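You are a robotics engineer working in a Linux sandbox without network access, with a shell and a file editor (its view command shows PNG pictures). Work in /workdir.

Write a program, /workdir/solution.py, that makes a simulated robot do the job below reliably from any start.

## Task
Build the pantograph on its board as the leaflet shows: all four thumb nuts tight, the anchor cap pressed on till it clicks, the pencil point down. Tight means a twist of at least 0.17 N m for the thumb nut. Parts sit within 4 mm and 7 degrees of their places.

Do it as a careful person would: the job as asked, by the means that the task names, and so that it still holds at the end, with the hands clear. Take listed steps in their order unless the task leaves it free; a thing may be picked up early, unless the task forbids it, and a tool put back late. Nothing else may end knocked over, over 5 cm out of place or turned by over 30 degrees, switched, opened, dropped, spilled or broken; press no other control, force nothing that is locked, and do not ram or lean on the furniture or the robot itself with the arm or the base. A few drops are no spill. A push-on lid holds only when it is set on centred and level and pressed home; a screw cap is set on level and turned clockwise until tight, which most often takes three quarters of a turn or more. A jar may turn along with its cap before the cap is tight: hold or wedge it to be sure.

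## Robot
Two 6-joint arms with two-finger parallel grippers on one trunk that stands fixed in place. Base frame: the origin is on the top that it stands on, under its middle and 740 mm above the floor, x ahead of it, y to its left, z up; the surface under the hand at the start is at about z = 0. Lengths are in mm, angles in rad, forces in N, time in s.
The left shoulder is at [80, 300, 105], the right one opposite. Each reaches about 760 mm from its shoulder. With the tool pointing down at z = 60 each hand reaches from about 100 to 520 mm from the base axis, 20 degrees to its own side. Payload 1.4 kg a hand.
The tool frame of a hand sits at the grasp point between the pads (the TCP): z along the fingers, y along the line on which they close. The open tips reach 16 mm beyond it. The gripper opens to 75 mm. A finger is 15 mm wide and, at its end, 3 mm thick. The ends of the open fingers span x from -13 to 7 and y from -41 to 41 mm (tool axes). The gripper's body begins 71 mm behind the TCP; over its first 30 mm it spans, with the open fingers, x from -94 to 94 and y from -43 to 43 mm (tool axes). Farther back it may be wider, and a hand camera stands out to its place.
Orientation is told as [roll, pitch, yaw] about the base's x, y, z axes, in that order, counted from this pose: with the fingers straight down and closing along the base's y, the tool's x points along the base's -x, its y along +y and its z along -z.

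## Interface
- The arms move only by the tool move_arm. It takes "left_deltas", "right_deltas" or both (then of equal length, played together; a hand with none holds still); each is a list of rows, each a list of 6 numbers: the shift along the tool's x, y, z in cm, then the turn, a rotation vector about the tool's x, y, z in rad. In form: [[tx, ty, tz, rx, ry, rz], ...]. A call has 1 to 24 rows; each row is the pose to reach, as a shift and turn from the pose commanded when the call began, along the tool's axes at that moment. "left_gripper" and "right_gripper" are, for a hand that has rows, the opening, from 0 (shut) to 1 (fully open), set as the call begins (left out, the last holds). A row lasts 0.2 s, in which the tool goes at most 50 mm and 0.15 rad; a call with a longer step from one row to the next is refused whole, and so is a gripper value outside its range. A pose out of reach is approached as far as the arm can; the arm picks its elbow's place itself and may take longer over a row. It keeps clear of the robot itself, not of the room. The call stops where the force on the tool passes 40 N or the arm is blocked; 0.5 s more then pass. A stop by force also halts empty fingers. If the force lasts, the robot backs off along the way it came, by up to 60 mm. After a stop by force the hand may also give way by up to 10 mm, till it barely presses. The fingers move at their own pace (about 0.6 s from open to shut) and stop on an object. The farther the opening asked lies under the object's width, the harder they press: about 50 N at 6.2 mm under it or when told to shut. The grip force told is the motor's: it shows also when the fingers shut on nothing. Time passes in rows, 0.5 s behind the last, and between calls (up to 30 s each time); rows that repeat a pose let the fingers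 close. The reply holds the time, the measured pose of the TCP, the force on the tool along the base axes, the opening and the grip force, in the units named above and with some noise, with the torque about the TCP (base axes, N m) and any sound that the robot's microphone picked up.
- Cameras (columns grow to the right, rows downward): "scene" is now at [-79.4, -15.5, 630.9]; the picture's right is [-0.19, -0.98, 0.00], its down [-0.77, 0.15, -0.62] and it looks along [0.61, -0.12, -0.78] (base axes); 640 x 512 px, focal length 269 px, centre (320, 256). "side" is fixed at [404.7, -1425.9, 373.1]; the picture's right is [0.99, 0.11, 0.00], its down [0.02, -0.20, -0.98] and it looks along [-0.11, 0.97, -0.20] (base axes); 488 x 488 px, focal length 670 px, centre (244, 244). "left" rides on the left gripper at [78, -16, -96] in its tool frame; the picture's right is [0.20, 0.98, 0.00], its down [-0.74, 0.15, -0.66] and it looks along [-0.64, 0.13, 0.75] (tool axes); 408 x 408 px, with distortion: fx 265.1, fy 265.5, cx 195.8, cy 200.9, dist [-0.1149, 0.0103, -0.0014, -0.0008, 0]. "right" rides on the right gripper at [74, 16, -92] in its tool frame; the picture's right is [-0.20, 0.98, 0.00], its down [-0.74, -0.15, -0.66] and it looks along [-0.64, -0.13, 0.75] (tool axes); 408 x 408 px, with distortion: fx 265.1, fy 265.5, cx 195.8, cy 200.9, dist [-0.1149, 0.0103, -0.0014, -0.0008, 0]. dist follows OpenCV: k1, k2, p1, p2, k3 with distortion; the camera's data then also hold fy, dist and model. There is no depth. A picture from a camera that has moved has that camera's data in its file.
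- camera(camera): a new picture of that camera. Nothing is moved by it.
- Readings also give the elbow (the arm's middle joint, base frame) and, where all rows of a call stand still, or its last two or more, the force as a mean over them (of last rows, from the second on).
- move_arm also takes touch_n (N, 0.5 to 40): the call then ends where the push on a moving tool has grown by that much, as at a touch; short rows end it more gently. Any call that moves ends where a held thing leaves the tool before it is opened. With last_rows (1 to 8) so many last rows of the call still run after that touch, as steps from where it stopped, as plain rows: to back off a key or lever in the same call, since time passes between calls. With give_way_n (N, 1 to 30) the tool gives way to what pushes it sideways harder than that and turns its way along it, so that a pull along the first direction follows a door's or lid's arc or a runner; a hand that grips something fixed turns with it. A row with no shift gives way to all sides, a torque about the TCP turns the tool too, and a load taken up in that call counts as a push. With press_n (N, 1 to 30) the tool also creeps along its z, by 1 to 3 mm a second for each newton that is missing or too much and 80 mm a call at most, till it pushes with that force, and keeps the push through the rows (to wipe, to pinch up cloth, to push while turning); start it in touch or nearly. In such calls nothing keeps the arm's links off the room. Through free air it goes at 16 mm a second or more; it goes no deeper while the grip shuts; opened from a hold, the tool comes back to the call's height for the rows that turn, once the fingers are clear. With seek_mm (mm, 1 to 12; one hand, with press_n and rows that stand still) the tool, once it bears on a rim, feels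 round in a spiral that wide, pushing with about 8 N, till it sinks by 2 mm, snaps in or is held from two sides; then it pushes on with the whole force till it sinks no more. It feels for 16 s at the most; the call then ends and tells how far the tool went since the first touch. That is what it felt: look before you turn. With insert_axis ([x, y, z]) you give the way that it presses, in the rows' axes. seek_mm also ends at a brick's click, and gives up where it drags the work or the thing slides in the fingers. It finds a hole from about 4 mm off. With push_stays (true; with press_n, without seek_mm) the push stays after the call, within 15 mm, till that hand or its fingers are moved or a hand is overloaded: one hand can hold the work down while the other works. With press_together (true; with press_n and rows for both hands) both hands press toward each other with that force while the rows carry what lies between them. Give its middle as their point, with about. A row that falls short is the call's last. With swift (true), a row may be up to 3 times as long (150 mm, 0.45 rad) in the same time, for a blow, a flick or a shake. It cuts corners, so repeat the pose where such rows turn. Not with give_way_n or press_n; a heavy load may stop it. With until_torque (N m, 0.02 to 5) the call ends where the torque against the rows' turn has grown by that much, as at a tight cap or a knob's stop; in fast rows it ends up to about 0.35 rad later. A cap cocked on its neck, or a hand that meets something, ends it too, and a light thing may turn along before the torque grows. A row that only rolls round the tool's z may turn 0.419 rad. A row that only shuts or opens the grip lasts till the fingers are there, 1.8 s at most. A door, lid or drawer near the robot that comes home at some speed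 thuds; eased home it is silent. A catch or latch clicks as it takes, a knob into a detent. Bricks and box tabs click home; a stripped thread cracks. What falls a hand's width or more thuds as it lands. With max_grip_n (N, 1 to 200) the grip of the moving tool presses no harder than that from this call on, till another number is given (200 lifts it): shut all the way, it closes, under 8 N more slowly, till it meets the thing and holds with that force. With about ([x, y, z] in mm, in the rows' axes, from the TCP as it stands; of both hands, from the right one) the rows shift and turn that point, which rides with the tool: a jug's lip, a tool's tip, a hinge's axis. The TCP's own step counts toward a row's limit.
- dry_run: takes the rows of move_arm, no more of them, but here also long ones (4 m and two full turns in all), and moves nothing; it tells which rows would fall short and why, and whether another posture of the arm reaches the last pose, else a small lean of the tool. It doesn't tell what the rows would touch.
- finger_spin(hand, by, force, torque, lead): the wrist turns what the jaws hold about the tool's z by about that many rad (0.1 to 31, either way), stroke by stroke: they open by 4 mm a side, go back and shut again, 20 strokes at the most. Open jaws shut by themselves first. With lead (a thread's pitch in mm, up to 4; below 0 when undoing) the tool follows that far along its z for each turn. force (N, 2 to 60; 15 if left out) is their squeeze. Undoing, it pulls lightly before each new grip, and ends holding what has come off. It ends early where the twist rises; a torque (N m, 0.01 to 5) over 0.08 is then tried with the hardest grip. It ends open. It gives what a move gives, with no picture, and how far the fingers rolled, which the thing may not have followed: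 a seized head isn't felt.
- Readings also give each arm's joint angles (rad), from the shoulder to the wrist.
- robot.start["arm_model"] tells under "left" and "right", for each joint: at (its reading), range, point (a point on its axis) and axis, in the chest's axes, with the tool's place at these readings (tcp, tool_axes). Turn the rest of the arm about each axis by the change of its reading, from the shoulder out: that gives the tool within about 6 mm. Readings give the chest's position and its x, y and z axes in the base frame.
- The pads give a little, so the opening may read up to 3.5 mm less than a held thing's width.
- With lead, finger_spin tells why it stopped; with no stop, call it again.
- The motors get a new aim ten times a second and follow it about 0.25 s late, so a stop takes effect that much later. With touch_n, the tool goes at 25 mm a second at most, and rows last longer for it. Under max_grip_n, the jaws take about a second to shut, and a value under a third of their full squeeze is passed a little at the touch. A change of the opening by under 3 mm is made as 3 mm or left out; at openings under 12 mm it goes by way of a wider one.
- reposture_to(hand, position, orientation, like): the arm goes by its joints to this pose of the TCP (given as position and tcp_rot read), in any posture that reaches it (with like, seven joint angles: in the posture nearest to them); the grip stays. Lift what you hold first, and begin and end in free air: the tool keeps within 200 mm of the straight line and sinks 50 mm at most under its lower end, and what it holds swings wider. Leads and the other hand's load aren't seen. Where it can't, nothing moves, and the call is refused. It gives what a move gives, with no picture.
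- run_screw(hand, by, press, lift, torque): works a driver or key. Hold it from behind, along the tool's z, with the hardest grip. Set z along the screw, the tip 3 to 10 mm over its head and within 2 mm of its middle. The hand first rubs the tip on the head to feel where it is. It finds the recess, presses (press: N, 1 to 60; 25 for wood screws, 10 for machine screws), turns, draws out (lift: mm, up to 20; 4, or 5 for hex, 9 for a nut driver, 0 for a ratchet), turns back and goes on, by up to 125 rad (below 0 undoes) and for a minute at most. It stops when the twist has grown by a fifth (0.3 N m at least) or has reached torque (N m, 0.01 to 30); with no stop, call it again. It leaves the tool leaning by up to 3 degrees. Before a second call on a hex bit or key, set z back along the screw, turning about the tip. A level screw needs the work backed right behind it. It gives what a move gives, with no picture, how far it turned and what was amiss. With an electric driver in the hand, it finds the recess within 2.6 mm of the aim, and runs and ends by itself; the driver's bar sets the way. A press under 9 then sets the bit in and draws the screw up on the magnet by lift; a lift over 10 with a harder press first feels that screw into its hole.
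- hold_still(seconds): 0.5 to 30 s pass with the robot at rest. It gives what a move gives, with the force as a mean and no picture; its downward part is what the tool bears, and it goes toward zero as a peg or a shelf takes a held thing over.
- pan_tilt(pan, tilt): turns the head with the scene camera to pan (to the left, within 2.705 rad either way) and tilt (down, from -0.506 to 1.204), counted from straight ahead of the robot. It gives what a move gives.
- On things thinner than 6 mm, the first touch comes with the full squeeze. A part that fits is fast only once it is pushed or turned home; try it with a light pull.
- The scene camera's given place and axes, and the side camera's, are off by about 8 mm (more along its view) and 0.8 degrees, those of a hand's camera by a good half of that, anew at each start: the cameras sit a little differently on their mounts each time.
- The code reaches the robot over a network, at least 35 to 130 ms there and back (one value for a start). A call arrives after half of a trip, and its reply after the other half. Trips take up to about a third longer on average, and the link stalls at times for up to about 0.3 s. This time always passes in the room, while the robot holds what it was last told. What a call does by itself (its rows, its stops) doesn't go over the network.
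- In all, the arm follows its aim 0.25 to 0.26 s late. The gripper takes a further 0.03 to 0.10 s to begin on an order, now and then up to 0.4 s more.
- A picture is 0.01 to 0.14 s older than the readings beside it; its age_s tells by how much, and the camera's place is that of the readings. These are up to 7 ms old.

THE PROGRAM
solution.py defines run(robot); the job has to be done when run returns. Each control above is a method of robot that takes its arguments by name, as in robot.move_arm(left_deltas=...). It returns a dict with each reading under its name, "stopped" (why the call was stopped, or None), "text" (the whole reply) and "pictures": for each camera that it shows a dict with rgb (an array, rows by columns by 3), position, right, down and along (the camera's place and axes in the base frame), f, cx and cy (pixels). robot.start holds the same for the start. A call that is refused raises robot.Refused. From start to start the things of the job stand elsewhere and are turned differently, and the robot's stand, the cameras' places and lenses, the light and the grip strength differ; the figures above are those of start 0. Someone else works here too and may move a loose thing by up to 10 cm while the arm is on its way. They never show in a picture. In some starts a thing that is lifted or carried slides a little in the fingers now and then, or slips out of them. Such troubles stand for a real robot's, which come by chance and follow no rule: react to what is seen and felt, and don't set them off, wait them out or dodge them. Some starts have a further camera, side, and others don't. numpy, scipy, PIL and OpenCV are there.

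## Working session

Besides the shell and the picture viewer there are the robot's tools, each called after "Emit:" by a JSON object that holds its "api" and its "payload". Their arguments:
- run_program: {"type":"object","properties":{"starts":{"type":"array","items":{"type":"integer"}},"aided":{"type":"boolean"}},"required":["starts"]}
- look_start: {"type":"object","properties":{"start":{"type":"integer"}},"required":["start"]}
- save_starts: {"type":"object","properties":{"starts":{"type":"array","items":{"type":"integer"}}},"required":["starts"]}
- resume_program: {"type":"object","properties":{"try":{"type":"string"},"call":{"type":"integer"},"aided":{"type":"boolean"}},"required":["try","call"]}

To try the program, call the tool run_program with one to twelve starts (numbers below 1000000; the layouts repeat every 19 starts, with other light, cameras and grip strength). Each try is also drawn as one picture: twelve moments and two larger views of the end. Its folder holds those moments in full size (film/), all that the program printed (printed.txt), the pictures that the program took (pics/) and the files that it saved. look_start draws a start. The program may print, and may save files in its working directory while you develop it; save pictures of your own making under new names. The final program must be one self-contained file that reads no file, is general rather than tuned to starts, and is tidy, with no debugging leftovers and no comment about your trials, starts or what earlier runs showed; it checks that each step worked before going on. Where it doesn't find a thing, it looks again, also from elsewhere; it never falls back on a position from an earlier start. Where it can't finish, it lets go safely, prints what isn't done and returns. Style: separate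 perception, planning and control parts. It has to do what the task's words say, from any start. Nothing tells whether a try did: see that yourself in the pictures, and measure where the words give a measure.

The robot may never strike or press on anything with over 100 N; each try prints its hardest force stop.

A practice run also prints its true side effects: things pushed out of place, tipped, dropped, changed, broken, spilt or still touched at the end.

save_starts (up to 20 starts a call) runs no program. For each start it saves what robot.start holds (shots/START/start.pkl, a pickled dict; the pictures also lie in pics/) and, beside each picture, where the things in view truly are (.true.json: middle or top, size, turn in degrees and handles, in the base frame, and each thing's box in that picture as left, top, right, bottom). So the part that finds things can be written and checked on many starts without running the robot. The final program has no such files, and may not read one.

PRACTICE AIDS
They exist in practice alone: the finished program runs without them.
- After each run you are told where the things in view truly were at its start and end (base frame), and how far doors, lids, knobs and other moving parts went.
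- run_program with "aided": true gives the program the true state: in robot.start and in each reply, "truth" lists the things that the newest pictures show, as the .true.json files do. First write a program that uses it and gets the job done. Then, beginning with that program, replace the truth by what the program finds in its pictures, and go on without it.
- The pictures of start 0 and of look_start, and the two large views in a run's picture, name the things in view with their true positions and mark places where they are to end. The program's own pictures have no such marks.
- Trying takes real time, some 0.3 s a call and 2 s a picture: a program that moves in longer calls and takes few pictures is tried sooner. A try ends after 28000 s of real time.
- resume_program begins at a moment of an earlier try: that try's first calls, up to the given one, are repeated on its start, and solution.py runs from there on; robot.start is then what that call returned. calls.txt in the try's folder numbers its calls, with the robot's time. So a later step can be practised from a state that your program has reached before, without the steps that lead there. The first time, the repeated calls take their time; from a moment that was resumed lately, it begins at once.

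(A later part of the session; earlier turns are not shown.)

```bash
cd /workdir; cat src/e_finding.py src/f_bench.py
```

```text
# ======================================================================================================
# Perception: the height of things, and finding them by their colours
# ======================================================================================================

class Terrain:
    """The height of all that stands on the table, but for some bodies, on a grid."""
    CORNER, CELL, SHAPE = np.array([-300.0, -900.0]), 1.5, np.array([760, 1200])
    REACHES = (1.5, 4.5, 9.0, 18.0)
    DEPTHS = {'pine pocket': 5.0, 'walnut pocket': POCKET_DEPTH}

    def __init__(self, world, spared=()):
        self.heights = np.zeros(self.SHAPE, np.float32)
        for body in world.bodies:
            if body.known and body not in spared and not any(body.rides_on(arm) for arm in world.arms.values()):
                for solid in body.solids:
                    self.add(solid, world.pose(body))
        sizes = [2 * round(reach / self.CELL) + 1 for reach in self.REACHES]
        self.widened = [cv2.dilate(self.heights, cv2.getStructuringElement(cv2.MORPH_ELLIPSE, (size, size))).ravel()
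                        for size in sizes]

    def add(self, solid, pose):
        depth = self.DEPTHS.get(MATERIALS[solid.material])
        corners = (carry(pose, solid.vertices)[:, :2] - self.CORNER) / self.CELL
        low, high = np.clip([corners.min(0), corners.max(0) + 2], 0, self.SHAPE).astype(int)
        if (solid.flat and not depth) or (high <= low).any():
            return
        inside = np.zeros(high - low, np.uint8)
        cv2.fillConvexPoly(inside, cv2.convexHull(((corners - low)[:, ::-1] * 8).round().astype(np.int32)), 1, shift=3)
        cells = np.argwhere(inside) + low
        planes = solid.planes @ inverse(pose)
        planes = planes[planes[:, 2] > 0.1]
        tops = (-((cells * self.CELL + self.CORNER) @ planes[:, :2].T + planes[:, 3]) / planes[:, 2]).min(1)
        self.heights[tuple(cells.T)] = tops - depth if depth else np.maximum(self.heights[tuple(cells.T)], tops)

    def cells(self, points):
        rows, columns = (((points[..., k] - self.CORNER[k]) / self.CELL + 0.5).astype(np.int32).clip(0, self.SHAPE[k] - 1)
                         for k in (0, 1))
        return rows * int(self.SHAPE[1]) + columns

    def under(self, points):
        return self.heights.ravel()[self.cells(points)]

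    def gap(self, poses, points, enough):
        """For each pose, about how near these points that ride with it come to anything, up to enough."""
        gaps = []
        for batch in np.array_split(poses.astype(np.float32), len(poses) // 200 + 1):
            placed = (batch[:, :3, :3] @ points.T.astype(np.float32) + batch[:, :3, 3:]).transpose(0, 2, 1)
            cells = self.cells(placed)
            gaps.append(np.min([np.maximum((placed[..., 2] - widened[cells]).min(1), inner)
                                for inner, widened in zip((-np.inf,) + self.REACHES, self.widened) if inner < enough], 0))
        return np.minimum(np.concatenate(gaps), enough)


# The tones that the materials have from above, against the table, and how much they vary. Sheen makes them
# lighter and paler at once.
COLOURS = {'table': ((-0.1, 0, 0), (0.3, 0.035, 0.045)), 'paper': ((0.4, 0, 0), (0.2, 0.035, 0.045)),
           'walnut': ((-0.55, 0.275, 0.23), (0.22, 0.04, 0.055)), 'pine': ((-0.1, 0.125, 0.22), (0.32, 0.028, 0.05)),
           'beech': ((-0.25, 0.215, 0.29), (0.3, 0.034, 0.045)), 'brass': ((-0.65, 0.27, 0.78), (0.4, 0.09, 0.2)),
           'black': ((-1.35, 0.08, 0.09), (0.33, 0.09, 0.13)), 'red': ((-0.9, 0.78, 0.15), (0.37, 0.18, 0.15)),
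           'blue': ((-0.6, -0.45, -0.35), (0.4, 0.18, 0.13))}
WHITENING = np.linalg.cholesky(np.linalg.inv([[1, -0.35, -0.3], [-0.35, 1, 0.65], [-0.3, 0.65, 1]]))
LOOK_ALIKES = {'red': ['ring'], 'black': ['walnut pocket', 'gripper']}


class Colours:
    """Tells for each pixel of a view how much it looks like each material, from -0.5 to 1."""

    def __init__(self, view):
        self.view, world = view, view.world
        self.blocked = view.hidden | view.cover([body for body in world.bodies if body.known and body.name in
                                                 ('stand', 'leaflet')], 2) | self.arms()
        tones = view.tones - self.grey()
        self.distances = {name: np.square((tones - mean) / sigma @ WHITENING).sum(-1) / 2 + np.log(sigma).sum()
                          for name, (mean, sigma) in COLOURS.items()}

    def arms(self):
        view, mask = self.view, np.zeros(self.view.image.shape[:2], np.uint8)
        for hand, arm in view.world.arms.items():
            if not view.camera.rides_on(arm):
                balls = [(*place_of(pose), radius) for pose, radius in zip(links(hand, arm.joints), (45, 42, 55, 50, 50))]
                balls += [(*carry(arm.tool(), (0, 0, -95)), 105), (*carry(arm.tool(), (0, 0, 0)), 48)]
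                for ball in np.vstack([np.linspace(a, b, 10) for a, b in zip(balls, balls[1:])]):
                    point = carry(inverse(view.world.pose(view.camera)), ball[:3])
                    if point[2] > max(ball[3], 0.4 * np.linalg.norm(point)):
                        radius = view.focal[0] * ball[3] * np.linalg.norm(point) ** 0.5 / point[2] ** 1.5
                        cv2.circle(mask, view.project(point).round().astype(int).tolist(), int(radius), 1, -1)
        return mask > 0

    def grey(self):
        """The tone that the table has in this picture, judged from the surfaces that are known."""
        view = self.view
        pixels = np.argwhere(~self.blocked[::8, ::8]) * 8
        rays = view.rays(pixels[:, ::-1].astype(float))
        depth, _, material = view.cast(rays, [(body, view.pose_of(body)) for body in view.world.bodies if body.known])
        x, y, _ = carry(view.world.pose(view.camera), rays * depth[:, None]).T
        far = 450 if all(body.known for body in view.world.bodies if 'board' in body.name) else 165
        names = np.array(MATERIALS)[material]
        sure = np.isin(names, ('walnut', 'pine')) | ((names == 'table') & (x > 0) & (x < far) & (np.abs(y) < 420))
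        if sure.sum() < 20:
            names[:], sure[:] = 'table', True
        return np.median(view.tones[tuple(pixels[sure].T)] - [COLOURS[name][0] for name in names[sure]], 0)

    def evidence(self, *names):
        own, other = (np.min([distance for name, distance in self.distances.items() if (name in names) == wanted], 0)
                      for wanted in (True, False))
        return np.where(self.blocked, 0, np.clip((other - own) / 1.5, -0.5, 1)).astype(np.float32)

    def unexplained(self, part):
        """The evidence for each of a part's colours, less what other known things account for."""
        others, found = [body for body in self.view.world.bodies if body.known and body is not part], {}
        for colour in part.kind.colours:
            alike = [MATERIALS.index(name) for name in [colour] + LOOK_ALIKES.get(colour, [])]
            evidence = self.evidence(colour)
            found[colour] = np.where(self.view.cover(others, 2, alike), np.minimum(evidence, -0.1), evidence)
        return found


def likeness(view, evidence, part, pose):
    """How well the part, in a pose from the camera, covers its colours in the view and nothing else: 1 at best, and
    not a number where the view cannot tell."""
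    others = [(body, view.pose_of(body)) for body in view.world.bodies if body.known and body.solids and body is not part]
    reach = 2 * int(6 * view.focal[0] / max(np.linalg.norm(place_of(pose)), 100)) + 1
    whole, scores = view.silhouette([(solid, pose) for solid in part.solids], 0), []
    if whole.sum() < 8:
        return np.nan
    rays = view.rays(np.argwhere(whole)[:, ::-1].astype(float))
    depth, _, material = view.cast(rays, [(part, pose)])
    free = view.cast(rays, others)[0] > depth - 3
    for colour, image in evidence.items():
        own, mask = material == MATERIALS.index(colour), np.zeros(whole.shape, np.uint8)
        mask[whole] = own
        values = image[whole][own & free]
        if np.count_nonzero(values) > max(8, 0.3 * own.sum()):
            close = image[cv2.dilate(mask, np.ones((reach, reach))) > 0]
            scores.append(values.sum() / max(np.maximum(close, 0).sum(), np.abs(values).sum()))
    return np.mean(scores) if scores else np.nan


def end_patches(part):
    """Spots on a bar near its two ends, and spots beyond them."""
    half = part.solids[0].vertices[:, 0].max()
    return np.array([ring(5, BAR_THICKNESS, 8, (side * (half + beyond), 0)) for beyond in (-35, 30) for side in (-1, 1)])


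def ends_seen(view, evidence, part, pose):
    """Tells bars apart by their length: for each end patch, 1 if the view agrees, -1 if not, 0 if it cannot tell."""
    if not part.kind.is_bar:
        return np.ones(4)
    pixels = view.project(carry(pose, end_patches(part)))
    column, row = np.moveaxis(pixels.round().astype(int).clip(0, view.size - 1), -1, 0)
    wood = np.max(list(evidence.values()), 0)[row, column] * view.inside(pixels)
    there, absent = wood.mean(1) > 0.4, wood.mean(1) < np.array([-0.25, -0.25, 0, 0])
    return np.where((wood != 0).all(1), (1 * there - absent) * [1, 1, -1, -1], 0)


def plausibility(view, evidence, part, pose):
    """The likeness, less for a bar whose ends are not seen, and none for one of the wrong length."""
    ends = ends_seen(view, evidence, part, pose)
    return likeness(view, evidence, part, pose) * (0.6 + 0.1 * ends.sum()) * (ends.min() >= 0)


def sightings(view, evidence, footprint, height, yaws, cell, count):
    """Lays the evidence flat at a height and gives the best (score, pose) matches of a convex footprint in it."""
    grid = np.stack([*np.meshgrid(np.arange(-40, 660, cell), np.arange(-620, 700, cell), indexing='ij')], -1)
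    points = carry(inverse(view.world.pose(view.camera)) @ shift(0, 0, height), np.pad(grid, ((0, 0), (0, 0), (0, 1))))
    pixels = np.where(points[..., 2:] > 0.3 * np.linalg.norm(points, axis=-1, keepdims=True), view.project(points), -9)
    flat = cv2.remap(evidence, pixels.astype(np.float32), None, cv2.INTER_LINEAR)
    rim = int(np.ceil(9 / cell))
    half = int(np.linalg.norm(footprint[:, :2], axis=1).max() / cell) + rim + 3
    scores = []
    for yaw in yaws:
        shape = np.zeros((2 * half + 1,) * 2, np.uint8)
        corners = (carry(turn(Z * yaw), footprint)[:, 1::-1] / cell + half) * 8
        cv2.fillConvexPoly(shape, cv2.convexHull(corners.round().astype(np.int32)), 1, shift=3)
        inner, outer = (cv2.dilate(shape, cv2.getStructuringElement(cv2.MORPH_ELLIPSE, (2 * k + 1,) * 2)) for k in (1, 1 + rim))
        inside, around = (cv2.filter2D(image, -1, mask / mask.sum(), borderType=cv2.BORDER_CONSTANT)
                          for image, mask in ((flat, shape), (np.maximum(flat, 0), outer - inner)))
        scores.append(inside - 0.8 * around)
    reachable = np.min([apart(grid, arm_base(hand)) for hand in HANDS], 0) < 560
    score, which, found = np.where(reachable, np.max(scores, 0), -1), np.argmax(scores, 0), []
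    for _ in range(count):
        best = np.unravel_index(score.argmax(), score.shape)
        pose = shift(*grid[best], height) @ turn(Z * yaws[which[best]])
        found.append((score[best], pose))
        score[(np.abs((grid - grid[best]) @ pose[:2, :2]) < np.maximum(0.8 * np.ptp(footprint[:, :2], axis=0), 20)).all(-1)] = -1
    return found


def part_sightings(view, evidence, part, count):
    """The (score, pose) pairs of where a view shows something like the part; each lies on the ray to its middle."""
    kind = part.kind
    footprint = carry(kind.lying(turn(Y * kind.rests[0] * DEG)), kind.solids[0].vertices)
    long = np.ptp(footprint[:, 0]) > 40
    found = sightings(view, np.max(list(evidence.values()), 0), footprint * [1, 0.9, 1] if long else footprint * 0.8,
                      25, np.arange(0, 180, 4 if long else 180) * DEG, 2.5, count)
    return [(score, pose) for score, pose in found if score > (0.12 if long else 0.2)]


def attitudes(kind, yaw):
    """The ways that a part may lie, the usual ones first, each with whether that is a flat and steady one."""
    if kind.is_bar:
        return [(turn(Z * (yaw + half)), steady) for steady in (True, False) for half in (0, np.pi)[:3 - kind.turns]]
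    if 0 not in kind.rests:
        return [(turn(Z * (yaw + half)) @ turn(Y * 90 * DEG), steady) for steady in (True, False) for half in (0, np.pi)]
    ways = [(turn(Y * tilt * DEG) @ turn(Z * yaw * DEG), True) for tilt in kind.rests if tilt != 90
            for yaw in ((0, 20, 40) if kind.turns else (0,))]
    leaning = [(90, 12, True), (25, 6, False), (52, 8, False), (120, 8, False)]
    return ways + [(turn(Z * 2 * np.pi * k / count) @ turn(Y * tilt * DEG), steady)
                   for tilt, count, steady in leaning for k in range(count)]


def resting_poses(terrain, kind, eye, sighting, attitude):
    """The poses with this attitude, borne by the terrain, whose middle lies on the ray from the eye to a sighting."""
    lying, ray = kind.lying(attitude), place_of(sighting) - eye
    around = terrain.under(place_of(sighting) + np.vstack([ring(radius, 0) for radius in range(0, 49, 8)]))
    for level in np.unique(around[around < 60].round()):
        x, y, _ = eye + ray * (level + carry(lying, kind.middle)[2] - eye[2]) / ray[2]
        pose = shift(x, y, level) @ lying
        heights = terrain.under(carry(pose, kind.skin)) - level
        if np.mean(np.abs(heights) < 1.5) > 0.04 and np.mean(heights > 1.5) < (0.03 if kind.is_bar else 0.4):
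            yield pose


def sliding(pose, distance, angle, lift=0.02, tilt=1e-4, point=(0, 0, 0)):
    """The covariance, in a body's own axes, of its moving about on a level top."""
    axes = adjoint(shift(*point) @ inverse(pose) @ shift(*place_of(pose)))
    return axes @ spread(distance, distance, lift, tilt, tilt, angle) @ axes.T


class Guess:
    """A way that a part may lie, with its pose counted from a nearby body, and how well views bear it out."""

    def __init__(self, world, part, near, pose, steady):
        self.part, self.near, self.steady, self.scores, self.ends = part, near, steady, [], np.zeros(4)
        self.first = self.pose = inverse(world.pose(near)) @ pose
        self.covariance = self.doubt(pose)

    def doubt(self, pose):
        kind = self.part.kind
        return sliding(pose, *((5, 0.05) if kind.is_bar else (3, 0.25)),
                       *((0.4, 0.005) if self.steady else (4, 0.1) if kind.is_bar else (2, 0.2)), kind.middle)

    @property
    def score(self):
        standing = self.part.kind.turns == 6 and tilt_of(self.first) < 0.1
        return np.mean(self.scores) + 0.06 * self.steady + 0.06 * standing - 0.5 * (self.ends.min() < 0)

    def test(self, view, evidence):
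        """Fits the guess to one more view and scores its outline and its colours; False if it is not in view."""
        frame, covariance = view.pose_of(self.near), self.covariance + spread(*[0.6] * 3, *[0.005] * 3)
        fit = track(view, self.part, frame @ self.pose, covariance)
        if fit.information is None:
            return False
        self.pose = inverse(frame) @ fit.pose
        self.covariance = np.linalg.inv(np.linalg.inv(covariance) + 0.5 * fit.information)
        self.ends += ends_seen(view, evidence, self.part, fit.pose)
        self.scores.append(0.5 * (fit.quality + np.nan_to_num(likeness(view, evidence, self.part, fit.pose), nan=0.4)))
        self.dev = getattr(self, 'dev', []) + [(round(fit.quality, 2), round(float(2 * self.scores[-1] - fit.quality), 2))]  # DEV
        return True

    def settled(self):
        """The fitted pose; for a steady one, with the height and the tilt that it must have."""
        if not self.steady:
            return self.pose
        before, after = (carry(pose, self.part.kind.middle) for pose in (self.first, self.pose))
        return shift(*(after - before)[:2]) @ about(before, turn(Z * yaw_of(self.pose @ inverse(self.first)))) @ self.first


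# ======================================================================================================
# Perception: keeping track of the things on the table
# ======================================================================================================

PART_NAMES = ('pencil', 'socket bar', 'plain long bar', *['short bar'] * 2, 'tracer pivot', *['black pivot'] * 3,
              *['thumb nut'] * 4, 'anchor cap')
FACING_ROBOT = np.arange(-130, -49, 4) * DEG


class Bench:
    """The robot's two hands and all that it knows of the table. seated holds the parts that are built in."""

    def __init__(self, robot):
        self.robot, self.world = robot, World()
        add = self.world.add
        self.hands = [Hand(robot, self.world, name) for name in HANDS]
        self.head = add('head', [], None, np.eye(4))
        self.head_camera = add('camera', [], self.head, np.eye(4), spread(5, 5, 8, 0.008, 0.008, 0.008))
        self.stand, self.leaflet = add('stand', stand_solids(), None, np.eye(4)), add('leaflet', leaflet_solids())
        self.board = add('pantograph board', board_solids())
        self.rack, self.tray = add('bar board', rack_solids()), add('pivot board', tray_solids())
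        self.boards = [self.board, self.rack, self.tray]
        self.parts = [add(name, KINDS[name].solids) for name in PART_NAMES]
        self.seated, self.view = [], None

    def pose(self, body):
        return self.world.pose(body)

    def middle(self, part):
        return carry(self.pose(part), part.kind.middle)

    def loose(self):
        return [part for part in self.parts if part not in self.seated and all(part is not hand.held for hand in self.hands)]

    def forget(self, body):
        self.world.put(body, None, None, np.zeros((6, 6)))

    def unsettle(self, body, distance, angle):
        self.world.doubt(body, sliding(self.pose(body), distance, angle))

    def lay(self, part, pose, covariance):
        """Starts the estimate of a loose part, counted from the board that it lies on, if any."""
        under = [board for board in self.boards
                 if (np.abs(place_of(inverse(self.pose(board)) @ pose)) < board.solids[0].vertices.max(0))[:2].all()]
        parent = under[0] if under else None
        self.world.put(part, parent, inverse(self.pose(parent)) @ pose, covariance)

    def gripped(self, hand, part, grip):
        """The part is now between the jaws, which have centred it and laid their faces against it."""
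        world = self.world
        world.hand_over(part, hand.model)
        hand.held = part
        say('in hand', twist_of(part.pose @ grip) * [1, 1, 1, 1e3, 1e3, 1e3])  # DEV
        axes = adjoint(grip @ shift(0, 0, 8))
        world.doubt(part, axes @ spread(0.4, 2, 0.3, 0.04, 0.01, 0.04) @ axes.T)
        trust = np.diag([0, 1 / 0.2 ** 2, 0, 1 / 0.006 ** 2, 0, part.kind.is_bar / 0.006 ** 2])
        back = np.linalg.inv(axes)
        world.fuse(hand.model, part, inverse(grip), back.T @ trust @ back, np.zeros((6, 6)))

    # Measuring things that are about where they are thought to be

    def fit(self, body, extra=0.0, whole=False):
        """Fits a body to the newest view; extra is more doubt about its pose."""
        pose, matrix = self.world.between(self.view.camera, body)
        covariance = matrix @ self.world.covariance @ matrix.T + extra
        fit = track(self.view, body, pose, covariance, whole)
        log_fit(self.view, body, pose, covariance, fit)  # DEV
        return fit

    def measure(self, body, extra=None):
        """Takes a good fit into the estimate. Where the body is not where it should be, tries with extra doubt."""
        fit, camera = self.fit(body), self.view.camera
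        if extra is not None and fit.expected > 12 and fit.quality < 0.7:
            first, second = self.fit(body, whole=True), self.fit(body, extra, whole=True)
            if second.quality > max(first.quality + 0.2, 0.72) and second.support > first.support + 6:
                say('MOVED', body.name, twist_of(inverse(first.pose) @ second.pose) * [1, 1, 1, 1e3, 1e3, 1e3])  # DEV
                self.world.doubt(body, extra)
                self.world.fuse(camera, body, second.seen, second.information, spread(*[0.5] * 3, *[0.003] * 3))
                fit = self.fit(body)
        if fit.good:
            floor = spread(*[0.05] * 3, *[2e-4] * 3) if body in self.boards else spread(*[0.2] * 3, *[0.005] * 3)
            self.world.fuse(camera, body, fit.seen, fit.information, floor)
        return fit

    def look(self, hand, part=None, extra=None):
        """Takes a picture with the hand's camera, measures the boards and what is built, and gives the part's fit."""
        view = self.view = View(self.world, hand.camera, self.robot.camera(camera=hand.name)['pictures'][hand.name])
        if hand.held is None and hand.width > 12 and hand.finger_looks < 6:
            hand.finger_looks += 1
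            for finger in hand.fingers:
                self.measure(finger)
            view.mask_fingers()

        def distance(body):
            return np.linalg.norm(place_of(view.pose_of(body)))

        for board in sorted(self.boards, key=distance):
            if distance(board) < 420:
                self.measure(board, sliding(self.pose(board), 6, 0.04))
        for other in self.seated:
            if other is not part and distance(other) < 240:
                self.measure(other)
        fit = part and self.measure(part, extra)
        log_look(self, hand)  # DEV
        return fit

    # Finding things

    def survey(self, pan=0.0):
        """Takes a picture from the head, and finds in it the boards and parts that are not where they were."""
        self.robot.pan_tilt(pan=pan, tilt=1.0)
        picture = self.robot.camera(camera='scene')['pictures']['scene']
        self.head.pose = camera_pose(picture)
        self.view = View(self.world, self.head_camera, picture)
        self.find_boards()
        if all(board.known for board in self.boards):
            self.find_parts()
        log_look(self, None)  # DEV

    def find_boards(self):
        view, lost = self.view, [board for board in self.boards if not (board.known and self.measure(board).good)]
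        if not lost:
            return
        colours = Colours(view)
        walnut, pine = ([pose @ shift(0, 0, -BOARD_TOP) for score, pose in
                         sightings(view, colours.evidence(*woods), board.solids[0].vertices, BOARD_TOP, FACING_ROBOT, 6, count)
                         if score > 0.25]
                        for board, woods, count in ((self.board, ['walnut'], 1), (self.rack, ['pine', 'beech'], 2)))
        if self.rack.known:
            pine.sort(key=lambda pose: apart(place_of(pose), place_of(self.rack.pose)))
        else:
            beech, back = colours.evidence('beech'), inverse(self.pose(view.camera))
            pine.sort(key=lambda pose: -beech[view.silhouette([(self.rack.solids[0], back @ pose)], 0)].mean())
        for board, pose in [*zip([self.board], walnut), *zip([self.rack, self.tray], pine if len(pine) == 2 else [])]:
            if board in lost:
                self.world.put(board, None, pose, sliding(pose, 7, 0.04))
                self.measure(board)
        if self.board.known and not self.leaflet.known:
            pose = self.board.pose @ shift(15, 160, 0)
            self.world.put(self.leaflet, None, pose, spread(35, 22, 0.1, 1e-3, 1e-3, 0.06))
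            fit = max((self.fit(self.leaflet) for _ in range(4)), key=lambda fit: fit.support)
            self.leaflet.pose = self.pose(view.camera) @ fit.pose if fit.quality > 0.3 else pose

    def find_parts(self, but=None):
        """Forgets the loose parts that the newest view does not show in their places, and seeks those that are lost."""
        colours, loose = Colours(self.view), [part for part in self.loose() if part is not but]
        terrain = Terrain(self.world, loose)
        for part in loose:
            if part.known and plausibility(self.view, colours.unexplained(part), part, self.view.pose_of(part)) < 0.1:
                self.forget(part)
        for part in loose:
            if not part.known:
                self.find(part, colours.unexplained(part), terrain)

    def find(self, part, evidence, terrain):
        """Lays a part where it best fits the newest view, lying in its usual way; a place far from its board counts less."""
        def score(pose):
            return plausibility(self.view, evidence, part, inverse(self.pose(self.view.camera)) @ pose)

        poses = [pose for _, sighting in part_sightings(self.view, evidence, part, 3)
                 for pose, _ in self.ways_to_lie(terrain, part, sighting, 2 if part.name == 'socket bar' else 1)]
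        ways = [(np.nan_to_num(score(pose)) * np.interp(apart(place_of(pose), self.home(part)), (350, 600), (1, 0.15)), pose)
                for pose in poses]
        ways += [(max(0.3, 3 * np.nan_to_num(score(pose), nan=1)), pose) for pose in self.in_tube(part)]
        best, pose = max(ways, key=lambda way: way[0], default=(0, None))
        say('found', part.name, '%.2f' % best, pose is not None and (place_of(pose), tilt_of(pose) / DEG))  # DEV
        if best > 0.15:
            self.lay(part, pose, sliding(pose, 4, 0.05))

    def home(self, part):
        return place_of((self.rack if part.kind.is_bar else self.tray).pose)

    def shows(self, part):
        """Whether the newest view has the part's colours where the part should be, or cannot tell."""
        return not likeness(self.view, Colours(self.view).unexplained(part), part, self.view.pose_of(part)) < 0.2

    def in_tube(self, part):
        return [self.pose(self.tray) @ shift(*TUBE_SITE, TUBE_FLOOR)] if part.name == 'pencil' else []

    def ways_to_lie(self, terrain, part, sighting, most=None):
        eye = place_of(self.pose(self.view.camera))
        return [(pose, steady) for attitude, steady in attitudes(part.kind, yaw_of(sighting))[:most]
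                for pose in resting_poses(terrain, part.kind, eye, sighting, attitude)]

    def sight(self, part, place):
        """Where the newest view shows something like the part, as near to a place as may be."""
        found = part_sightings(self.view, Colours(self.view).unexplained(part), part, 4)
        return max(found, key=lambda pair: pair[0] - apart(place_of(pair[1]), place) / 80, default=(0, None))[1]

    def guesses(self, part, sighting):
        """The ways that the part may lie at a sighting."""
        near = min(self.boards, key=lambda board: apart(place_of(board.pose), place_of(sighting)))
        ways = self.ways_to_lie(Terrain(self.world, self.loose()), part, sighting)
        ways += [(pose, False) for pose in self.in_tube(part) if apart(place_of(pose), place_of(sighting)) < 70]
        self.lay(part, sighting, sliding(sighting, 4, 0.05))
        return [Guess(self.world, part, near, pose, steady) for pose, steady in ways]

    def weed(self, guesses, count):
        """Tests guesses against the newest view and keeps the best."""
        evidence = Colours(self.view).unexplained(guesses[0].part) if guesses else None
        return sorted((guess for guess in guesses if guess.test(self.view, evidence)), key=lambda guess: -guess.score)[:count]

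    def adopt(self, guess):
        """Takes a guess for the truth; another part that was thought to be there is not."""
        part, pose = guess.part, self.pose(guess.near) @ guess.settled()
        self.lay(part, pose, guess.doubt(pose))
        self.measure(part)
        for other in self.loose():
            if other is not part and other.known and apart(self.middle(other), self.middle(part)) < 17:
                self.forget(other)
```

```bash
cd /workdir; cat src/g_planning.py src/h_control.py
```

```text
# ======================================================================================================
# Planning: keeping clear
# ======================================================================================================

OPEN_WIDTH, TIP = 75.0, 16.0
PLAY_TO_GRIP = 14.0
WORK_MARGIN = 0.04
STEEPEST = 58 * DEG
HOUSING_SKIN = skin_of(housing_solids(), 12)
HOUSING_EDGES = np.vstack([solid.edges[:, 0] for solid in housing_solids()])
FINGER_SKIN = np.vstack([skin_of([solid], step) for solid, step in zip(finger_solids(1), (4, 6, 10))])
FINGER_SKIN[FINGER_SKIN[:, 2] > 0, 2] *= TIP / FINGER[0, 0, 2]


class Setback(Exception):
    """A step went otherwise than planned."""


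def gripper_points(*widths):
    return np.vstack([(FINGER_SKIN + Y * width / 2) * [1, side, 1] for width in widths for side in (1, -1)] + [HOUSING_SKIN])


def clear_of_robot(tools):
    """For each pose, whether the gripper's housing and the wrist keep away from the mast and the arms' feet."""
    housing, wrist = (np.einsum('nij,kj->nki', tools[:, :3, :3], points) + tools[:, None, :3, 3]
                      for points in (HOUSING_EDGES, [LINKS[5]]))
    posts = [((-10, 0), 72, 128)] + [(arm_base(hand), 90, 153) for hand in HANDS]
    return np.all([(apart(housing, post).min(1) > near) & (apart(wrist, post)[:, 0] > far) for post, near, far in posts], 0)


def strain(hand, tools, headroom=0.0):
    """How awkward it is for the arm to work at poses and up to headroom over them; infinite where it cannot."""
    low, high = (hand.model.joints_roughly(shift(0, 0, up) @ tools) for up in (0, headroom))
    margin, tilt = np.minimum(joint_margin(low), joint_margin(high)), np.arccos(np.clip(-tools[:, 2, 2], -1, 1))
    cost = (0.1 / np.clip(margin, WORK_MARGIN, 0.3) + 0.15 * low[:, 5] ** 2 + 4 * np.maximum(low[:, 1] - 0.8, 0)
            + 2.5 * tilt + 15 * np.maximum(tilt - 32 * DEG, 0))
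    return np.where((margin > WORK_MARGIN) & (tilt < STEEPEST) & clear_of_robot(tools), cost, np.inf)


def route(hand, goal, width):
    """Joint readings for a way to the goal: straight up, across at the lowest clear height, straight down."""
    terrain, start = Terrain(hand.world), hand.tool
    points = gripper_points(hand.width, width)
    if hand.held:
        points = np.vstack([points, carry(hand.held.pose, hand.held.kind.skin)])
    best = -np.inf, None
    for height in np.arange(min(start[2, 3], goal[2, 3]), 230, 12):
        over_start, over_goal = (shift(0, 0, max(height - pose[2, 3], 0)) @ pose for pose in (start, goal))
        try:
            up, down = hand.line(over_start), hand.line(over_goal, goal)[::-1] + hand.line(goal, goal)
        except Setback:
            continue
        swing = np.abs(up[-1] - down[0]).max()
        tools = np.array([hand.model.tool(joints) for joints in np.linspace(up[-1], down[0], int(swing / 0.025) + 2)])
        gap = min(terrain.gap(tools, points, 18).min(), 18 if clear_of_robot(tools[1:-1]).all() else 5)
        if gap >= min(18, 8 + 0.15 * np.linalg.norm(place_of(goal) - place_of(start)) + 20 * swing):
            return up, down
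        best = max(best, (gap, (up, down)), key=lambda pair: pair[0])
    if best[0] < 4:
        raise Setback(f'no clear way for the {hand.name} hand')
    return best[1]


def viewpoints(bench, place, distance, hands):
    """A hand, and two poses of its tool from which its camera sees a place from different sides."""
    terrain, yaws, best = Terrain(bench.world), np.arange(24) * 15 * DEG, (np.inf, None, None)
    for hand in hands:
        outward = unit(np.cross(place - arm_base(hand.name), Z))
        ways = [(lean * DEG, farther) for lean in (0, 10, 20, 32) for farther in (0, 25, 50)]
        tools = np.array([shift(*place) @ turn(outward * lean) @ turn(Z * yaw) @ DOWN @ shift(25, 0, -distance - farther)
                          for yaw in yaws for lean, farther in ways])
        clear = terrain.gap(shift(0, 0, -8) @ tools, gripper_points(OPEN_WIDTH), 18) >= 18
        costs = np.where(clear, strain(hand, tools), np.inf).reshape(len(yaws), -1) + [farther / 40 for _, farther in ways]
        tools, costs = tools.reshape(len(yaws), -1, 4, 4)[range(len(yaws)), costs.argmin(1)], costs.min(1)
        pairs = costs + costs[:, None] + 6 * np.maximum(90 * DEG - np.abs(wrap(yaws - yaws[:, None])), 0) + hand.parked
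        if pairs.min() < best[0]:
            pair = tools[list(np.unravel_index(pairs.argmin(), pairs.shape))]
            best = pairs.min(), hand, sorted(pair, key=lambda tool: abs(hand.model.joints_roughly(tool)[5] - hand.joints[5]))
    if best[1] is None:
        raise Setback('a place cannot be looked at')
    return best[1:]


# ======================================================================================================
# Planning: which hand takes a part, with which grip, and where it sets the part down in between
# ======================================================================================================

RELAY = 5.0
STOPS = [(x, y) for x in (115, 145) for y in (-90, -30, 30, 90)]


@functools.lru_cache(None)
def grips_of(kind):
    """The tool's poses in the part's axes with which it can be held, and what speaks against each."""
    grips = []
    if kind.is_bar:
        for (rank, x), depth, half, lean in itertools.product(enumerate(kind.zone), (6.0, 2.5), (0, np.pi)[:3 - kind.turns],
                                                              np.arange(-30, 31, 10) * DEG):
            back = shift(0, 0, (depth - 7 * abs(np.sin(lean))) / np.cos(lean) - TIP)
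            grips.append((shift(x, 0, BAR_THICKNESS / 2) @ turn(Z * half) @ turn(Y * lean) @ DOWN @ back,
                          0.3 * rank + 0.4 * (6 - depth)))
    else:
        low, high = kind.zone
        lying = carry(kind.lying(turn(Y * 90 * DEG)), kind.middle)[2]
        for lean in np.arange(-174, 181, 6) * DEG if high else np.arange(-90, 91, 6) * DEG:
            sin, cos = abs(np.sin(lean)), np.cos(lean)
            height = low + 6.5 * sin if cos > -0.01 else high - 6.5 * sin
            beyond = min(5 * sin, lying - 1.6 - 6.5 * abs(cos)) if sin > 0.7 else 4 * sin
            for azimuth in (0, 15, 30, 45) if kind.turns and sin < 0.51 else (0, 30) if kind.turns else (0,):
                grips.append((turn(Z * azimuth * DEG) @ shift(-np.sign(lean) * beyond, 0, height) @ turn(Y * lean) @ DOWN
                              @ shift(0, 0, -TIP), 0.0))
    return [np.array(column) for column in zip(*grips)]


def stances(hands, terrain, kind, grips, poses, headroom):
    """What it costs each hand to hold the part with each grip in each pose."""
    tools, points = poses[None] @ grips[:, None], gripper_points(kind.width + PLAY_TO_GRIP)
    costs = np.full((len(hands), *tools.shape[:2]), np.inf)
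    fair = (-tools[..., 2, 2] > np.cos(STEEPEST)) & (np.abs(tools[..., 2, 1]) < (0.3 if kind.is_bar or kind.turns else 0.14))
    costs[:, fair] = [strain(hand, tools[fair], headroom) for hand in hands]
    fair = np.isfinite(costs).any(0)
    if fair.any():
        touching, raised = terrain.gap(tools[fair], points, 1.5), terrain.gap(shift(0, 0, 7) @ tools[fair], points, 9)
        costs[:, fair] += np.where(touching > -0.5, 5 * np.maximum(1.2 - touching, 0) + 0.35 * (9 - raised), np.inf)
    return costs


def stops_for(terrain, kind):
    """Free places between the arms for the part. For each, the poses that it may be let go in, their cost, and the
    poses in which it then lies."""
    if kind.is_bar:
        ways = [turn(Z * yaw * DEG) for yaw in range(0, 360 // kind.turns, 15)]
    else:
        ways = [turn(Z * yaw * DEG) @ turn(Y * 90 * DEG) for yaw in range(0, 360, 45)] + [np.eye(4)] * (0 in kind.rests)
    slants = (0,) if kind.is_bar or 0 not in kind.rests else (0, 9, -9, 18, -18)
    for way in ways:
        poses = np.array([kind.lying(way @ equal @ turn(Y * slant * DEG)) for slant in slants for equal in kind.equals])
        costs = np.repeat([0.4 * (slant / 9) ** 2 for slant in slants], len(kind.equals))
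        free = [shift(*stop) for stop in STOPS if terrain.gap(shift(*stop, 19) @ poses[:1], kind.skin, 18)[0] >= 18]
        for place in free if kind.is_bar else [free[k] for k in RANDOM.permutation(len(free))[:3]]:
            yield place @ poses, costs, place @ poses[:len(kind.equals)]


def sweeps(costs):
    """For a round part's stances, through how many of its equal poses the hand can go on clockwise from each."""
    able = np.isfinite(costs)
    return np.cumprod([np.roll(able, step, -1) for step in range(able.shape[-1])], 0).sum(0) - 1


class Transfer:
    """A hand takes a part, seen in the pose source, with a grip and sets it down in the pose target."""

    def __init__(self, hand, grip, source, target, final):
        self.hand, self.grip, self.source, self.target, self.final = hand, grip, source, target, final


def plan_transfer(bench, part, seat, noise):
    """The first of the transfers that bring the part to its seat most easily; noise gives other ones a chance."""
    kind, hands, terrain = part.kind, bench.hands, Terrain(bench.world, [part])
    grips, against = grips_of(kind)
    sources, seats = bench.pose(part) @ kind.equals, seat.pose(bench) @ kind.equals
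    taking = stances(hands, terrain, kind, grips, sources, lift_for(part) - 8) + against[:, None]
    taking += noise * RANDOM.random(taking.shape[:2])[..., None] + noise * RANDOM.random(taking.shape)
    seating = stances(hands, terrain, kind, grips, seats, seat.entry + 7)
    seating += 8 * np.maximum(np.arccos(np.clip(-grips[:, 2, 2], -1, 1)) - 15 * DEG, 0)[:, None]
    if part.name == 'thumb nut':
        seating += np.where(sweeps(seating) >= 4, 14 / np.maximum(sweeps(seating), 1), np.inf)
    endings = [(seating, seats)]
    if (taking.min(-1) + seating.min(-1)).min() > RELAY + 3:
        stops = [(stances(hands, terrain, kind, grips, poses, 12) + costs + RELAY, poses,
                  stances(hands, terrain, kind, grips, lying, 12).min(-1) + against)
                 for poses, costs, lying in stops_for(terrain, kind)]
        for _ in range(3):
            onward = np.min([costs.min(-1) for costs, _ in endings], 0)
            endings[1:] = [(costs + (again + onward).min(), poses) for costs, poses, again in stops]
    costs, poses = min(endings, key=lambda ending: (taking.min(-1) + ending[0].min(-1)).min())
    total = taking.min(-1) + costs.min(-1)
    if not np.isfinite(total.min()):
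        raise Setback(f'no way to take the {part.name} to its place')
    hand, grip = np.unravel_index(total.argmin(), total.shape)
    say('PLAN', part.name, 'cost %.1f take %.1f' % (total.min(), taking[hand, grip].min()), 'direct %.1f' % (taking.min(-1) + seating.min(-1)).min(), hands[hand].name, 'final' if poses is seats else 'relay', 'grip', place_of(grips[grip]), 'lean %.0f' % (np.arctan2(-grips[grip][0, 2], -grips[grip][2, 2]) / DEG), 'q', *[hands[hand].model.joints_roughly(p @ grips[grip]) for p in (sources[taking[hand, grip].argmin()], poses[costs[hand, grip].argmin()])])  # DEV
    return Transfer(hands[hand], grips[grip], sources[taking[hand, grip].argmin()], poses[costs[hand, grip].argmin()],
                    poses is seats)


def lift_for(part):
    return TUBE_TOP + 5 if part.name == 'pencil' else 20.0


def plan_stop(bench, hand):
    """Where to set down what the hand holds."""
    kind, terrain = hand.held.kind, Terrain(bench.world)
    stops = [(stances([hand], terrain, kind, inverse(hand.held.pose)[None], poses, 12)[0, 0] + costs, poses)
             for poses, costs, _ in stops_for(terrain, kind)]
    costs, poses = min(stops, key=lambda stop: stop[0].min(), default=(np.array([np.inf]), None))
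    if not np.isfinite(costs.min()):
        raise Setback(f'no place to set the {hand.held.name} down')
    return poses[costs.argmin()]


def sweep_of(bench, hand):
    """How far the hand can turn the round part that it holds, clockwise from where it is."""
    part = hand.held
    poses = np.array([about(bench.middle(part), equal) @ bench.pose(part) for equal in part.kind.equals])
    costs = stances([hand], Terrain(bench.world), part.kind, inverse(part.pose)[None], shift(0, 0, 2) @ poses, 0)
    costs[..., 0] = 0
    return max(sweeps(costs)[0, 0, 0], 1) * 2 * np.pi / len(poses)


def plan_stroke(bench, nut, pose):
    """The hand that can turn the nut best, its tool's pose at the start of a stroke, and the stroke's angle."""
    kind = nut.kind
    grips = np.array([shift(0, 0, 1) @ grip for grip in grips_of(kind)[0] if -grip[2, 2] > np.cos(32 * DEG)])
    costs = stances(bench.hands, Terrain(bench.world, [nut]), kind, grips, pose @ kind.equals, 2)
    lengths = np.minimum(sweeps(costs), 13)
    parked = np.array([hand.parked for hand in bench.hands])[:, None, None]
    costs = np.where(lengths >= 2, 30 / np.maximum(lengths, 1) + costs.min(-1, keepdims=True) + 0.1 * costs + 0.5 * parked, np.inf)
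    if not np.isfinite(costs.min()):
        raise Setback('no hand can turn a nut')
    hand, grip, start = np.unravel_index(costs.argmin(), costs.shape)
    return bench.hands[hand], pose @ kind.equals[start] @ grips[grip], lengths[hand, grip, start] * 2 * np.pi / len(kind.equals)


# ======================================================================================================
# Control: soft joints with friction
# ======================================================================================================

ROW_TIME, MOST_ROWS, ROW_SHIFT, ROW_TURN = 0.2, 24, 48.0, 0.145
FAST, STEADY, SLOW = 190.0, 60.0, 25.0
JOINT_LAG = np.array([0.06, 0.05, 0.05, 0.14, 0.14, 0.14])
STIFFNESS = np.array([80.0, 80.0, 80.0, 10.0, 10.0, 10.0])
PULSE_GAIN = np.array([0.2, 0.6, 0.47, 0.35, 0.37, 0.36])


def friction_band(joints):
    """How far the command has to lead each joint, upward and downward, to make it move."""
    out = 2.64 * np.sin(joints[1]) - 0.8
    middle, half = np.array([0, 0, -3, 0, 0, 0]), np.array([5, 18 + 4.5 * out, 18, 17, 15, 14])
    return (middle + half) * MRAD, (middle - half) * MRAD


def pulse_for(joints, change):
    """How far one row has to swing out to leave each joint moved by a few mrad."""
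    out = 2.64 * np.sin(joints[1]) - 0.8
    up, down = np.array([10, 28.5 + 8.6 * out, 23, 12, 20, 17]), -np.array([10, 37 + 10 * out, 27, 24, 27, 24])
    return np.where(np.abs(change) < 0.3 * MRAD, 0, np.where(change > 0, up, down) * MRAD + change / PULSE_GAIN)


class Hand:
    """One arm. Poses given to it are true ones; aim is what the motors were last told."""

    def __init__(self, robot, world, name):
        self.robot, self.world, self.name = robot, world, name
        start = robot.start
        self.model = world.add_arm(name, joints_for(name, read_pose(start, name)))
        mount = inverse(read_pose(start, name)) @ camera_pose(start['pictures'][name])
        self.camera = world.add('camera', [], self.model, mount, spread(3.7, 3.7, 4, 0.005, 0.005, 0.005))
        self.fingers = [world.add('finger', finger_solids(side), self.model, np.eye(4)) for side in (1, -1)]
        self.palm = world.add('palm', palm_solids(), self.model, np.eye(4))
        self.aim, self.held, self.parked, self.finger_looks = None, None, False, 0
        self.stiction = np.zeros((2, 6))
        self.note(start)

    @property
    def joints(self):
        return self.model.joints

    @property
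    def tool(self):
        return self.model.tool()

    def note(self, reply):
        self.reply, self.width = reply, reply[self.name + '_gripper_width']
        self.squeeze = reply[self.name + '_grasp_force']
        self.world.arm_moved(self.name, joints_for(self.name, read_pose(reply, self.name)))
        for finger, side in zip(self.fingers, (1, -1)):
            finger.pose = shift(0, side * self.width / 2, 0)

    def call(self, control, **arguments):
        try:
            self.note(control(**arguments))
        except self.robot.Refused as refusal:
            self.aim = None
            raise Setback(f'a move of the {self.name} arm was refused: {refusal}')

    def synchronise(self):
        """Tells the motors the pose that they read, so that the command is known again."""
        self.aim = self.joints.clip(JOINT_LOW + 0.01, JOINT_HIGH - 0.01)
        pose = forward(self.name, self.aim)[0]
        angles = Rotation.from_matrix((pose @ DOWN)[:3, :3]).as_euler('xyz')
        self.call(self.robot.reposture_to, hand=self.name, position=place_of(pose).tolist(), orientation=angles.tolist())

    def send(self, aims, width=None, **options):
        """Plays joint commands, one a row; a step too long for a row takes several. True if a stop that was asked
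        for has ended it."""
        if self.aim is None:
            self.synchronise()
        rows, last = [], self.aim
        for aim in np.clip(aims, JOINT_LOW + 0.004, JOINT_HIGH - 0.004):
            step = twist_of(inverse(forward(self.name, last)[0]) @ forward(self.name, aim)[0])
            count = int(max(np.linalg.norm(step[:3]) / ROW_SHIFT, np.linalg.norm(step[3:]) / ROW_TURN)) + 1
            rows += list(np.linspace(last, aim, count + (count > 1) + 1)[1:])
            last = aim
        if width is not None:
            options[self.name + '_gripper'] = float(np.clip(width / OPEN_WIDTH, 0, 1))
        for chunk in np.array_split(rows, -(-len(rows) // MOST_ROWS)):
            back = inverse(forward(self.name, self.aim)[0])
            deltas = [(twist_of(back @ forward(self.name, aim)[0]) * [0.1, 0.1, 0.1, 1, 1, 1]).tolist() for aim in chunk]
            before = self.joints.copy(), self.aim  # DEV
            self.call(self.robot.move_arm, **{self.name + '_deltas': deltas}, **options)
            self.aim = chunk[-1]
            log_move(self, before, chunk)  # DEV
            if 'as far as the arm can' in self.reply['text']: say('SHORT', self.reply['text'][:400], chunk[-1])  # DEV
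            stop = self.reply['stopped'] or ('out of reach' if 'as far as the arm can' in self.reply['text'] else None)
            if stop:
                self.aim = None
                if 'until_torque' in options and 'torque' in stop:
                    return True
                raise Setback(f'the {self.name} arm was stopped: {stop}')
        return False

    def leading(self, path):
        """The commands under which the joints follow a path in spite of their friction and lag."""
        path = np.array(path)
        steps = np.diff(np.vstack([self.joints, path]), axis=0)
        way = np.clip(np.cumsum(steps, 0) - np.cumsum(np.vstack([np.zeros((3, 6)), steps]), 0)[:-3], -1, 1)
        way = np.where(np.abs(path - self.joints).max(0) < 1.5 * MRAD, 0, np.clip(way / MRAD, -1, 1))
        up, down = np.array([friction_band(joints) for joints in path]).transpose(1, 0, 2)
        aims = path + np.where(way > 0, up, -down) * way
        aims[:-1] += JOINT_LAG / ROW_TIME * steps[1:]
        return list(aims)

    def follow(self, path, width=None):
        """Runs through joint readings, one a row, and rests at the last with no strain on the joints."""
        aims = self.leading(path)
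        self.send(aims + [aims[-1], path[-1]], width)

    def pace(self, waypoints, speed, start=None):
        """Joint readings row by row along straight lines in joint space, easing in and out."""
        points = np.array([self.joints if start is None else start] + list(waypoints))
        poses = [forward(self.name, joints)[0] for joints in points]
        costs = [max(np.linalg.norm(twist[:3]), 330 * np.linalg.norm(twist[3:]), 300 * np.abs(b - a).max(), 1e-6)
                 for twist, a, b in zip([twist_of(inverse(p) @ q) for p, q in zip(poses, poses[1:])], points, points[1:])]
        marks = np.r_[0, np.cumsum(costs)]
        count = int(marks[-1] / (speed * ROW_TIME)) + 1
        steps = np.r_[0.5, np.ones(count - 1), 0.5, 0.2] if speed > SLOW else np.ones(count)
        at = np.cumsum(steps) / steps.sum() * marks[-1]
        return np.array([np.interp(at, marks, column) for column in points.T]).T

    def line(self, goal, start=None):
        """Joint readings along the tool's straight way to a pose; it leans outward where it must."""
        start = self.tool if start is None else start
        twist = twist_of(inverse(start) @ goal)
        count = int(max(np.linalg.norm(twist[:3]) / 12, np.linalg.norm(twist[3:]) / 0.1)) + 1
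        way = [self.nearest(start @ pose_of(twist * k / count)) for k in range(1, count + 1)]
        if any(joints is None for joints in way):
            raise Setback(f'the {self.name} hand cannot reach')
        return way

    def nearest(self, tool, margin=0.02, most=50):
        """Joint readings for the tool's place, with the least outward lean that brings it within reach."""
        place = place_of(tool)
        axis = unit(np.cross(place - arm_base(self.name), Z))
        for lean in np.arange(0, most) * DEG:
            joints = self.model.joints_to_read(shift(*place) @ turn(axis * lean) @ shift(*-place) @ tool)
            if joint_margin(joints) >= margin:
                return joints
        return None

    def glide(self, goal, speed=SLOW, width=None):
        self.follow(self.pace(self.line(goal), speed), width)

    def error_at(self, goal, point, joints=None):
        """The twist from the tool to the goal at a point that rides with it, and how the joints change it."""
        joints = self.joints if joints is None else joints
        tool = self.model.tool(joints)
        here = carry(tool, point)
        error = np.r_[carry(goal, point) - here, twist_of(goal @ inverse(tool))[3:]]
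        return error, adjoint(shift(*-here)) @ forward(self.name, self.model.true_joints(joints))[1]

    def jog(self, change):
        """Moves the joints a little; small changes are made by a pulse whose size is learnt as it goes."""
        here = self.joints
        if np.abs(change).max() > 16 * MRAD:
            return self.follow([here + change / 2, here + change])
        way, pulse = (change < 0).astype(int), pulse_for(here, change)
        self.send([here, here + pulse + np.sign(pulse) * self.stiction[way, range(6)], here])
        short = np.sign(pulse) * (change - (self.joints - here)) / PULSE_GAIN
        self.stiction[way, range(6)] = (self.stiction[way, range(6)] + 0.5 * short.clip(-0.008, 0.008)).clip(-0.01, 0.025)

    def correct(self, error, rates, tolerance):
        """One jog toward less error, with the wrist alone where that is enough; False if none is needed."""
        if np.all(np.abs(error) < tolerance):
            return False
        room = np.array([np.minimum(JOINT_LOW + 0.025 - self.joints, 0), np.maximum(JOINT_HIGH - 0.025 - self.joints, 0)])
        for chosen in ([3], [4], [5], [3, 4], [3, 4, 5], [1, 3, 4, 5], [0, 3, 4, 5], [0, 1, 3, 4, 5], [0, 1, 2, 3, 4, 5]):
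            change = np.zeros(6)
            change[chosen] = lsq_linear(rates[:, chosen] / tolerance[:, None], error / tolerance, room[:, chosen], 'bvls').x
            if np.all(np.abs(error - rates @ change) < 0.7 * tolerance):
                break
        self.jog(change)
        return True

    def trim(self, goal, point, tolerance, tries=6):
        for _ in range(tries):
            if not self.correct(*self.error_at(goal, point), tolerance):
                return

    def sunk(self, depth, point):
        """The joint readings after the shoulder alone has lowered a point of the tool by this much."""
        joints, goal = self.joints.copy(), carry(self.tool, point)[2] - depth
        for _ in range(3):
            x, y, z = carry(self.model.tool(joints), point) - arm_base(self.name)
            joints[1] += (z + arm_base(self.name)[2] - goal) / (np.hypot(x, y) - LINKS[0][0])
        return joints

    def sink(self, depth, point, push=0.0, speed=12.0):
        """Lowers a point of the tool by the shoulder alone, while friction holds the other joints. If it is held up
        at the end of its way, it bears down with about push newtons."""
        count = int(abs(depth) / (speed * ROW_TIME)) + 1
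        lever = np.linalg.norm((carry(self.tool, point) - arm_base(self.name))[:2]) / 1000
        goal = self.sunk(depth, point) + np.eye(6)[1] * push * lever / STIFFNESS[1]
        aims = self.leading(np.linspace(self.joints, goal, count + 1)[1:])
        self.send(aims + aims[-1:])

    def press(self, point, forces):
        """Bears down at a point of the tool with each force in turn till something snaps in; tells whether it has."""
        start, rates, last = self.joints, self.error_at(self.tool, point)[1][2] / 1000, 0.0
        for force in forces:
            aims = [start - rates * share / STIFFNESS for share in np.linspace(last, force, 3)[1:]]
            self.send(aims + aims[-1:] * 2)
            last, heard = force, self.reply['text'].partition('heard')[2]
            say('press', force, self.reply[self.name + '_contact_force'], heard)  # DEV
            if 'snap' in heard or 'click' in heard:
                break
        self.send(list(np.linspace(self.aim, self.joints, 4)[1:]))
        return 'snap' in heard or 'click' in heard

    def wiggle(self, point, force):
        """Bears down at a point of the tool while the wrist circles a little, so that a part finds its hole."""
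        start, rates = self.joints, self.error_at(self.tool, point)[1][2] / 1000
        angles = np.arange(16) * np.pi / 3.5
        swings = np.minimum(np.minimum(0.5 + angles / 12, 1.3), (angles[-1] - angles) / 2)[:, None] * friction_band(start)[0]
        self.send(start - rates * force / STIFFNESS + 1.6 * swings * np.c_[np.zeros((16, 3)), np.cos(angles), np.sin(angles),
                                                                            np.cos(angles / 2)])

    def arc(self, tool, centre, angle, step, sink=0.0):
        """Joint readings that take the tool from a pose round an upright axis, easing in, as far as the arm can go."""
        count = min(int(abs(angle) / step) + 1, MOST_ROWS - 2)
        path = []
        for turned in np.cumsum(np.r_[0.5, np.ones(count - 1), 0.5]) * np.sign(angle) * min(step, abs(angle) / count):
            joints = self.model.joints_to_read(shift(0, 0, -sink * abs(turned)) @ about(centre, turn(Z * turned)) @ tool)
            if joint_margin(joints) < 0.02:
                break
            path.append(joints)

    def relax(self, width=None, rows=1, **options):
        self.send([self.joints] * rows, width, **options)

    def set_width(self, width, **options):
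        self.send([self.joints if self.aim is None else self.aim] * 2, width, **options)


def camera_pose(picture):
    left, _, right = np.linalg.svd(np.array([picture['right'], picture['down'], picture['along']], float).T)
    pose = shift(*picture['position'])
    pose[:3, :3] = left @ right
    return pose
```

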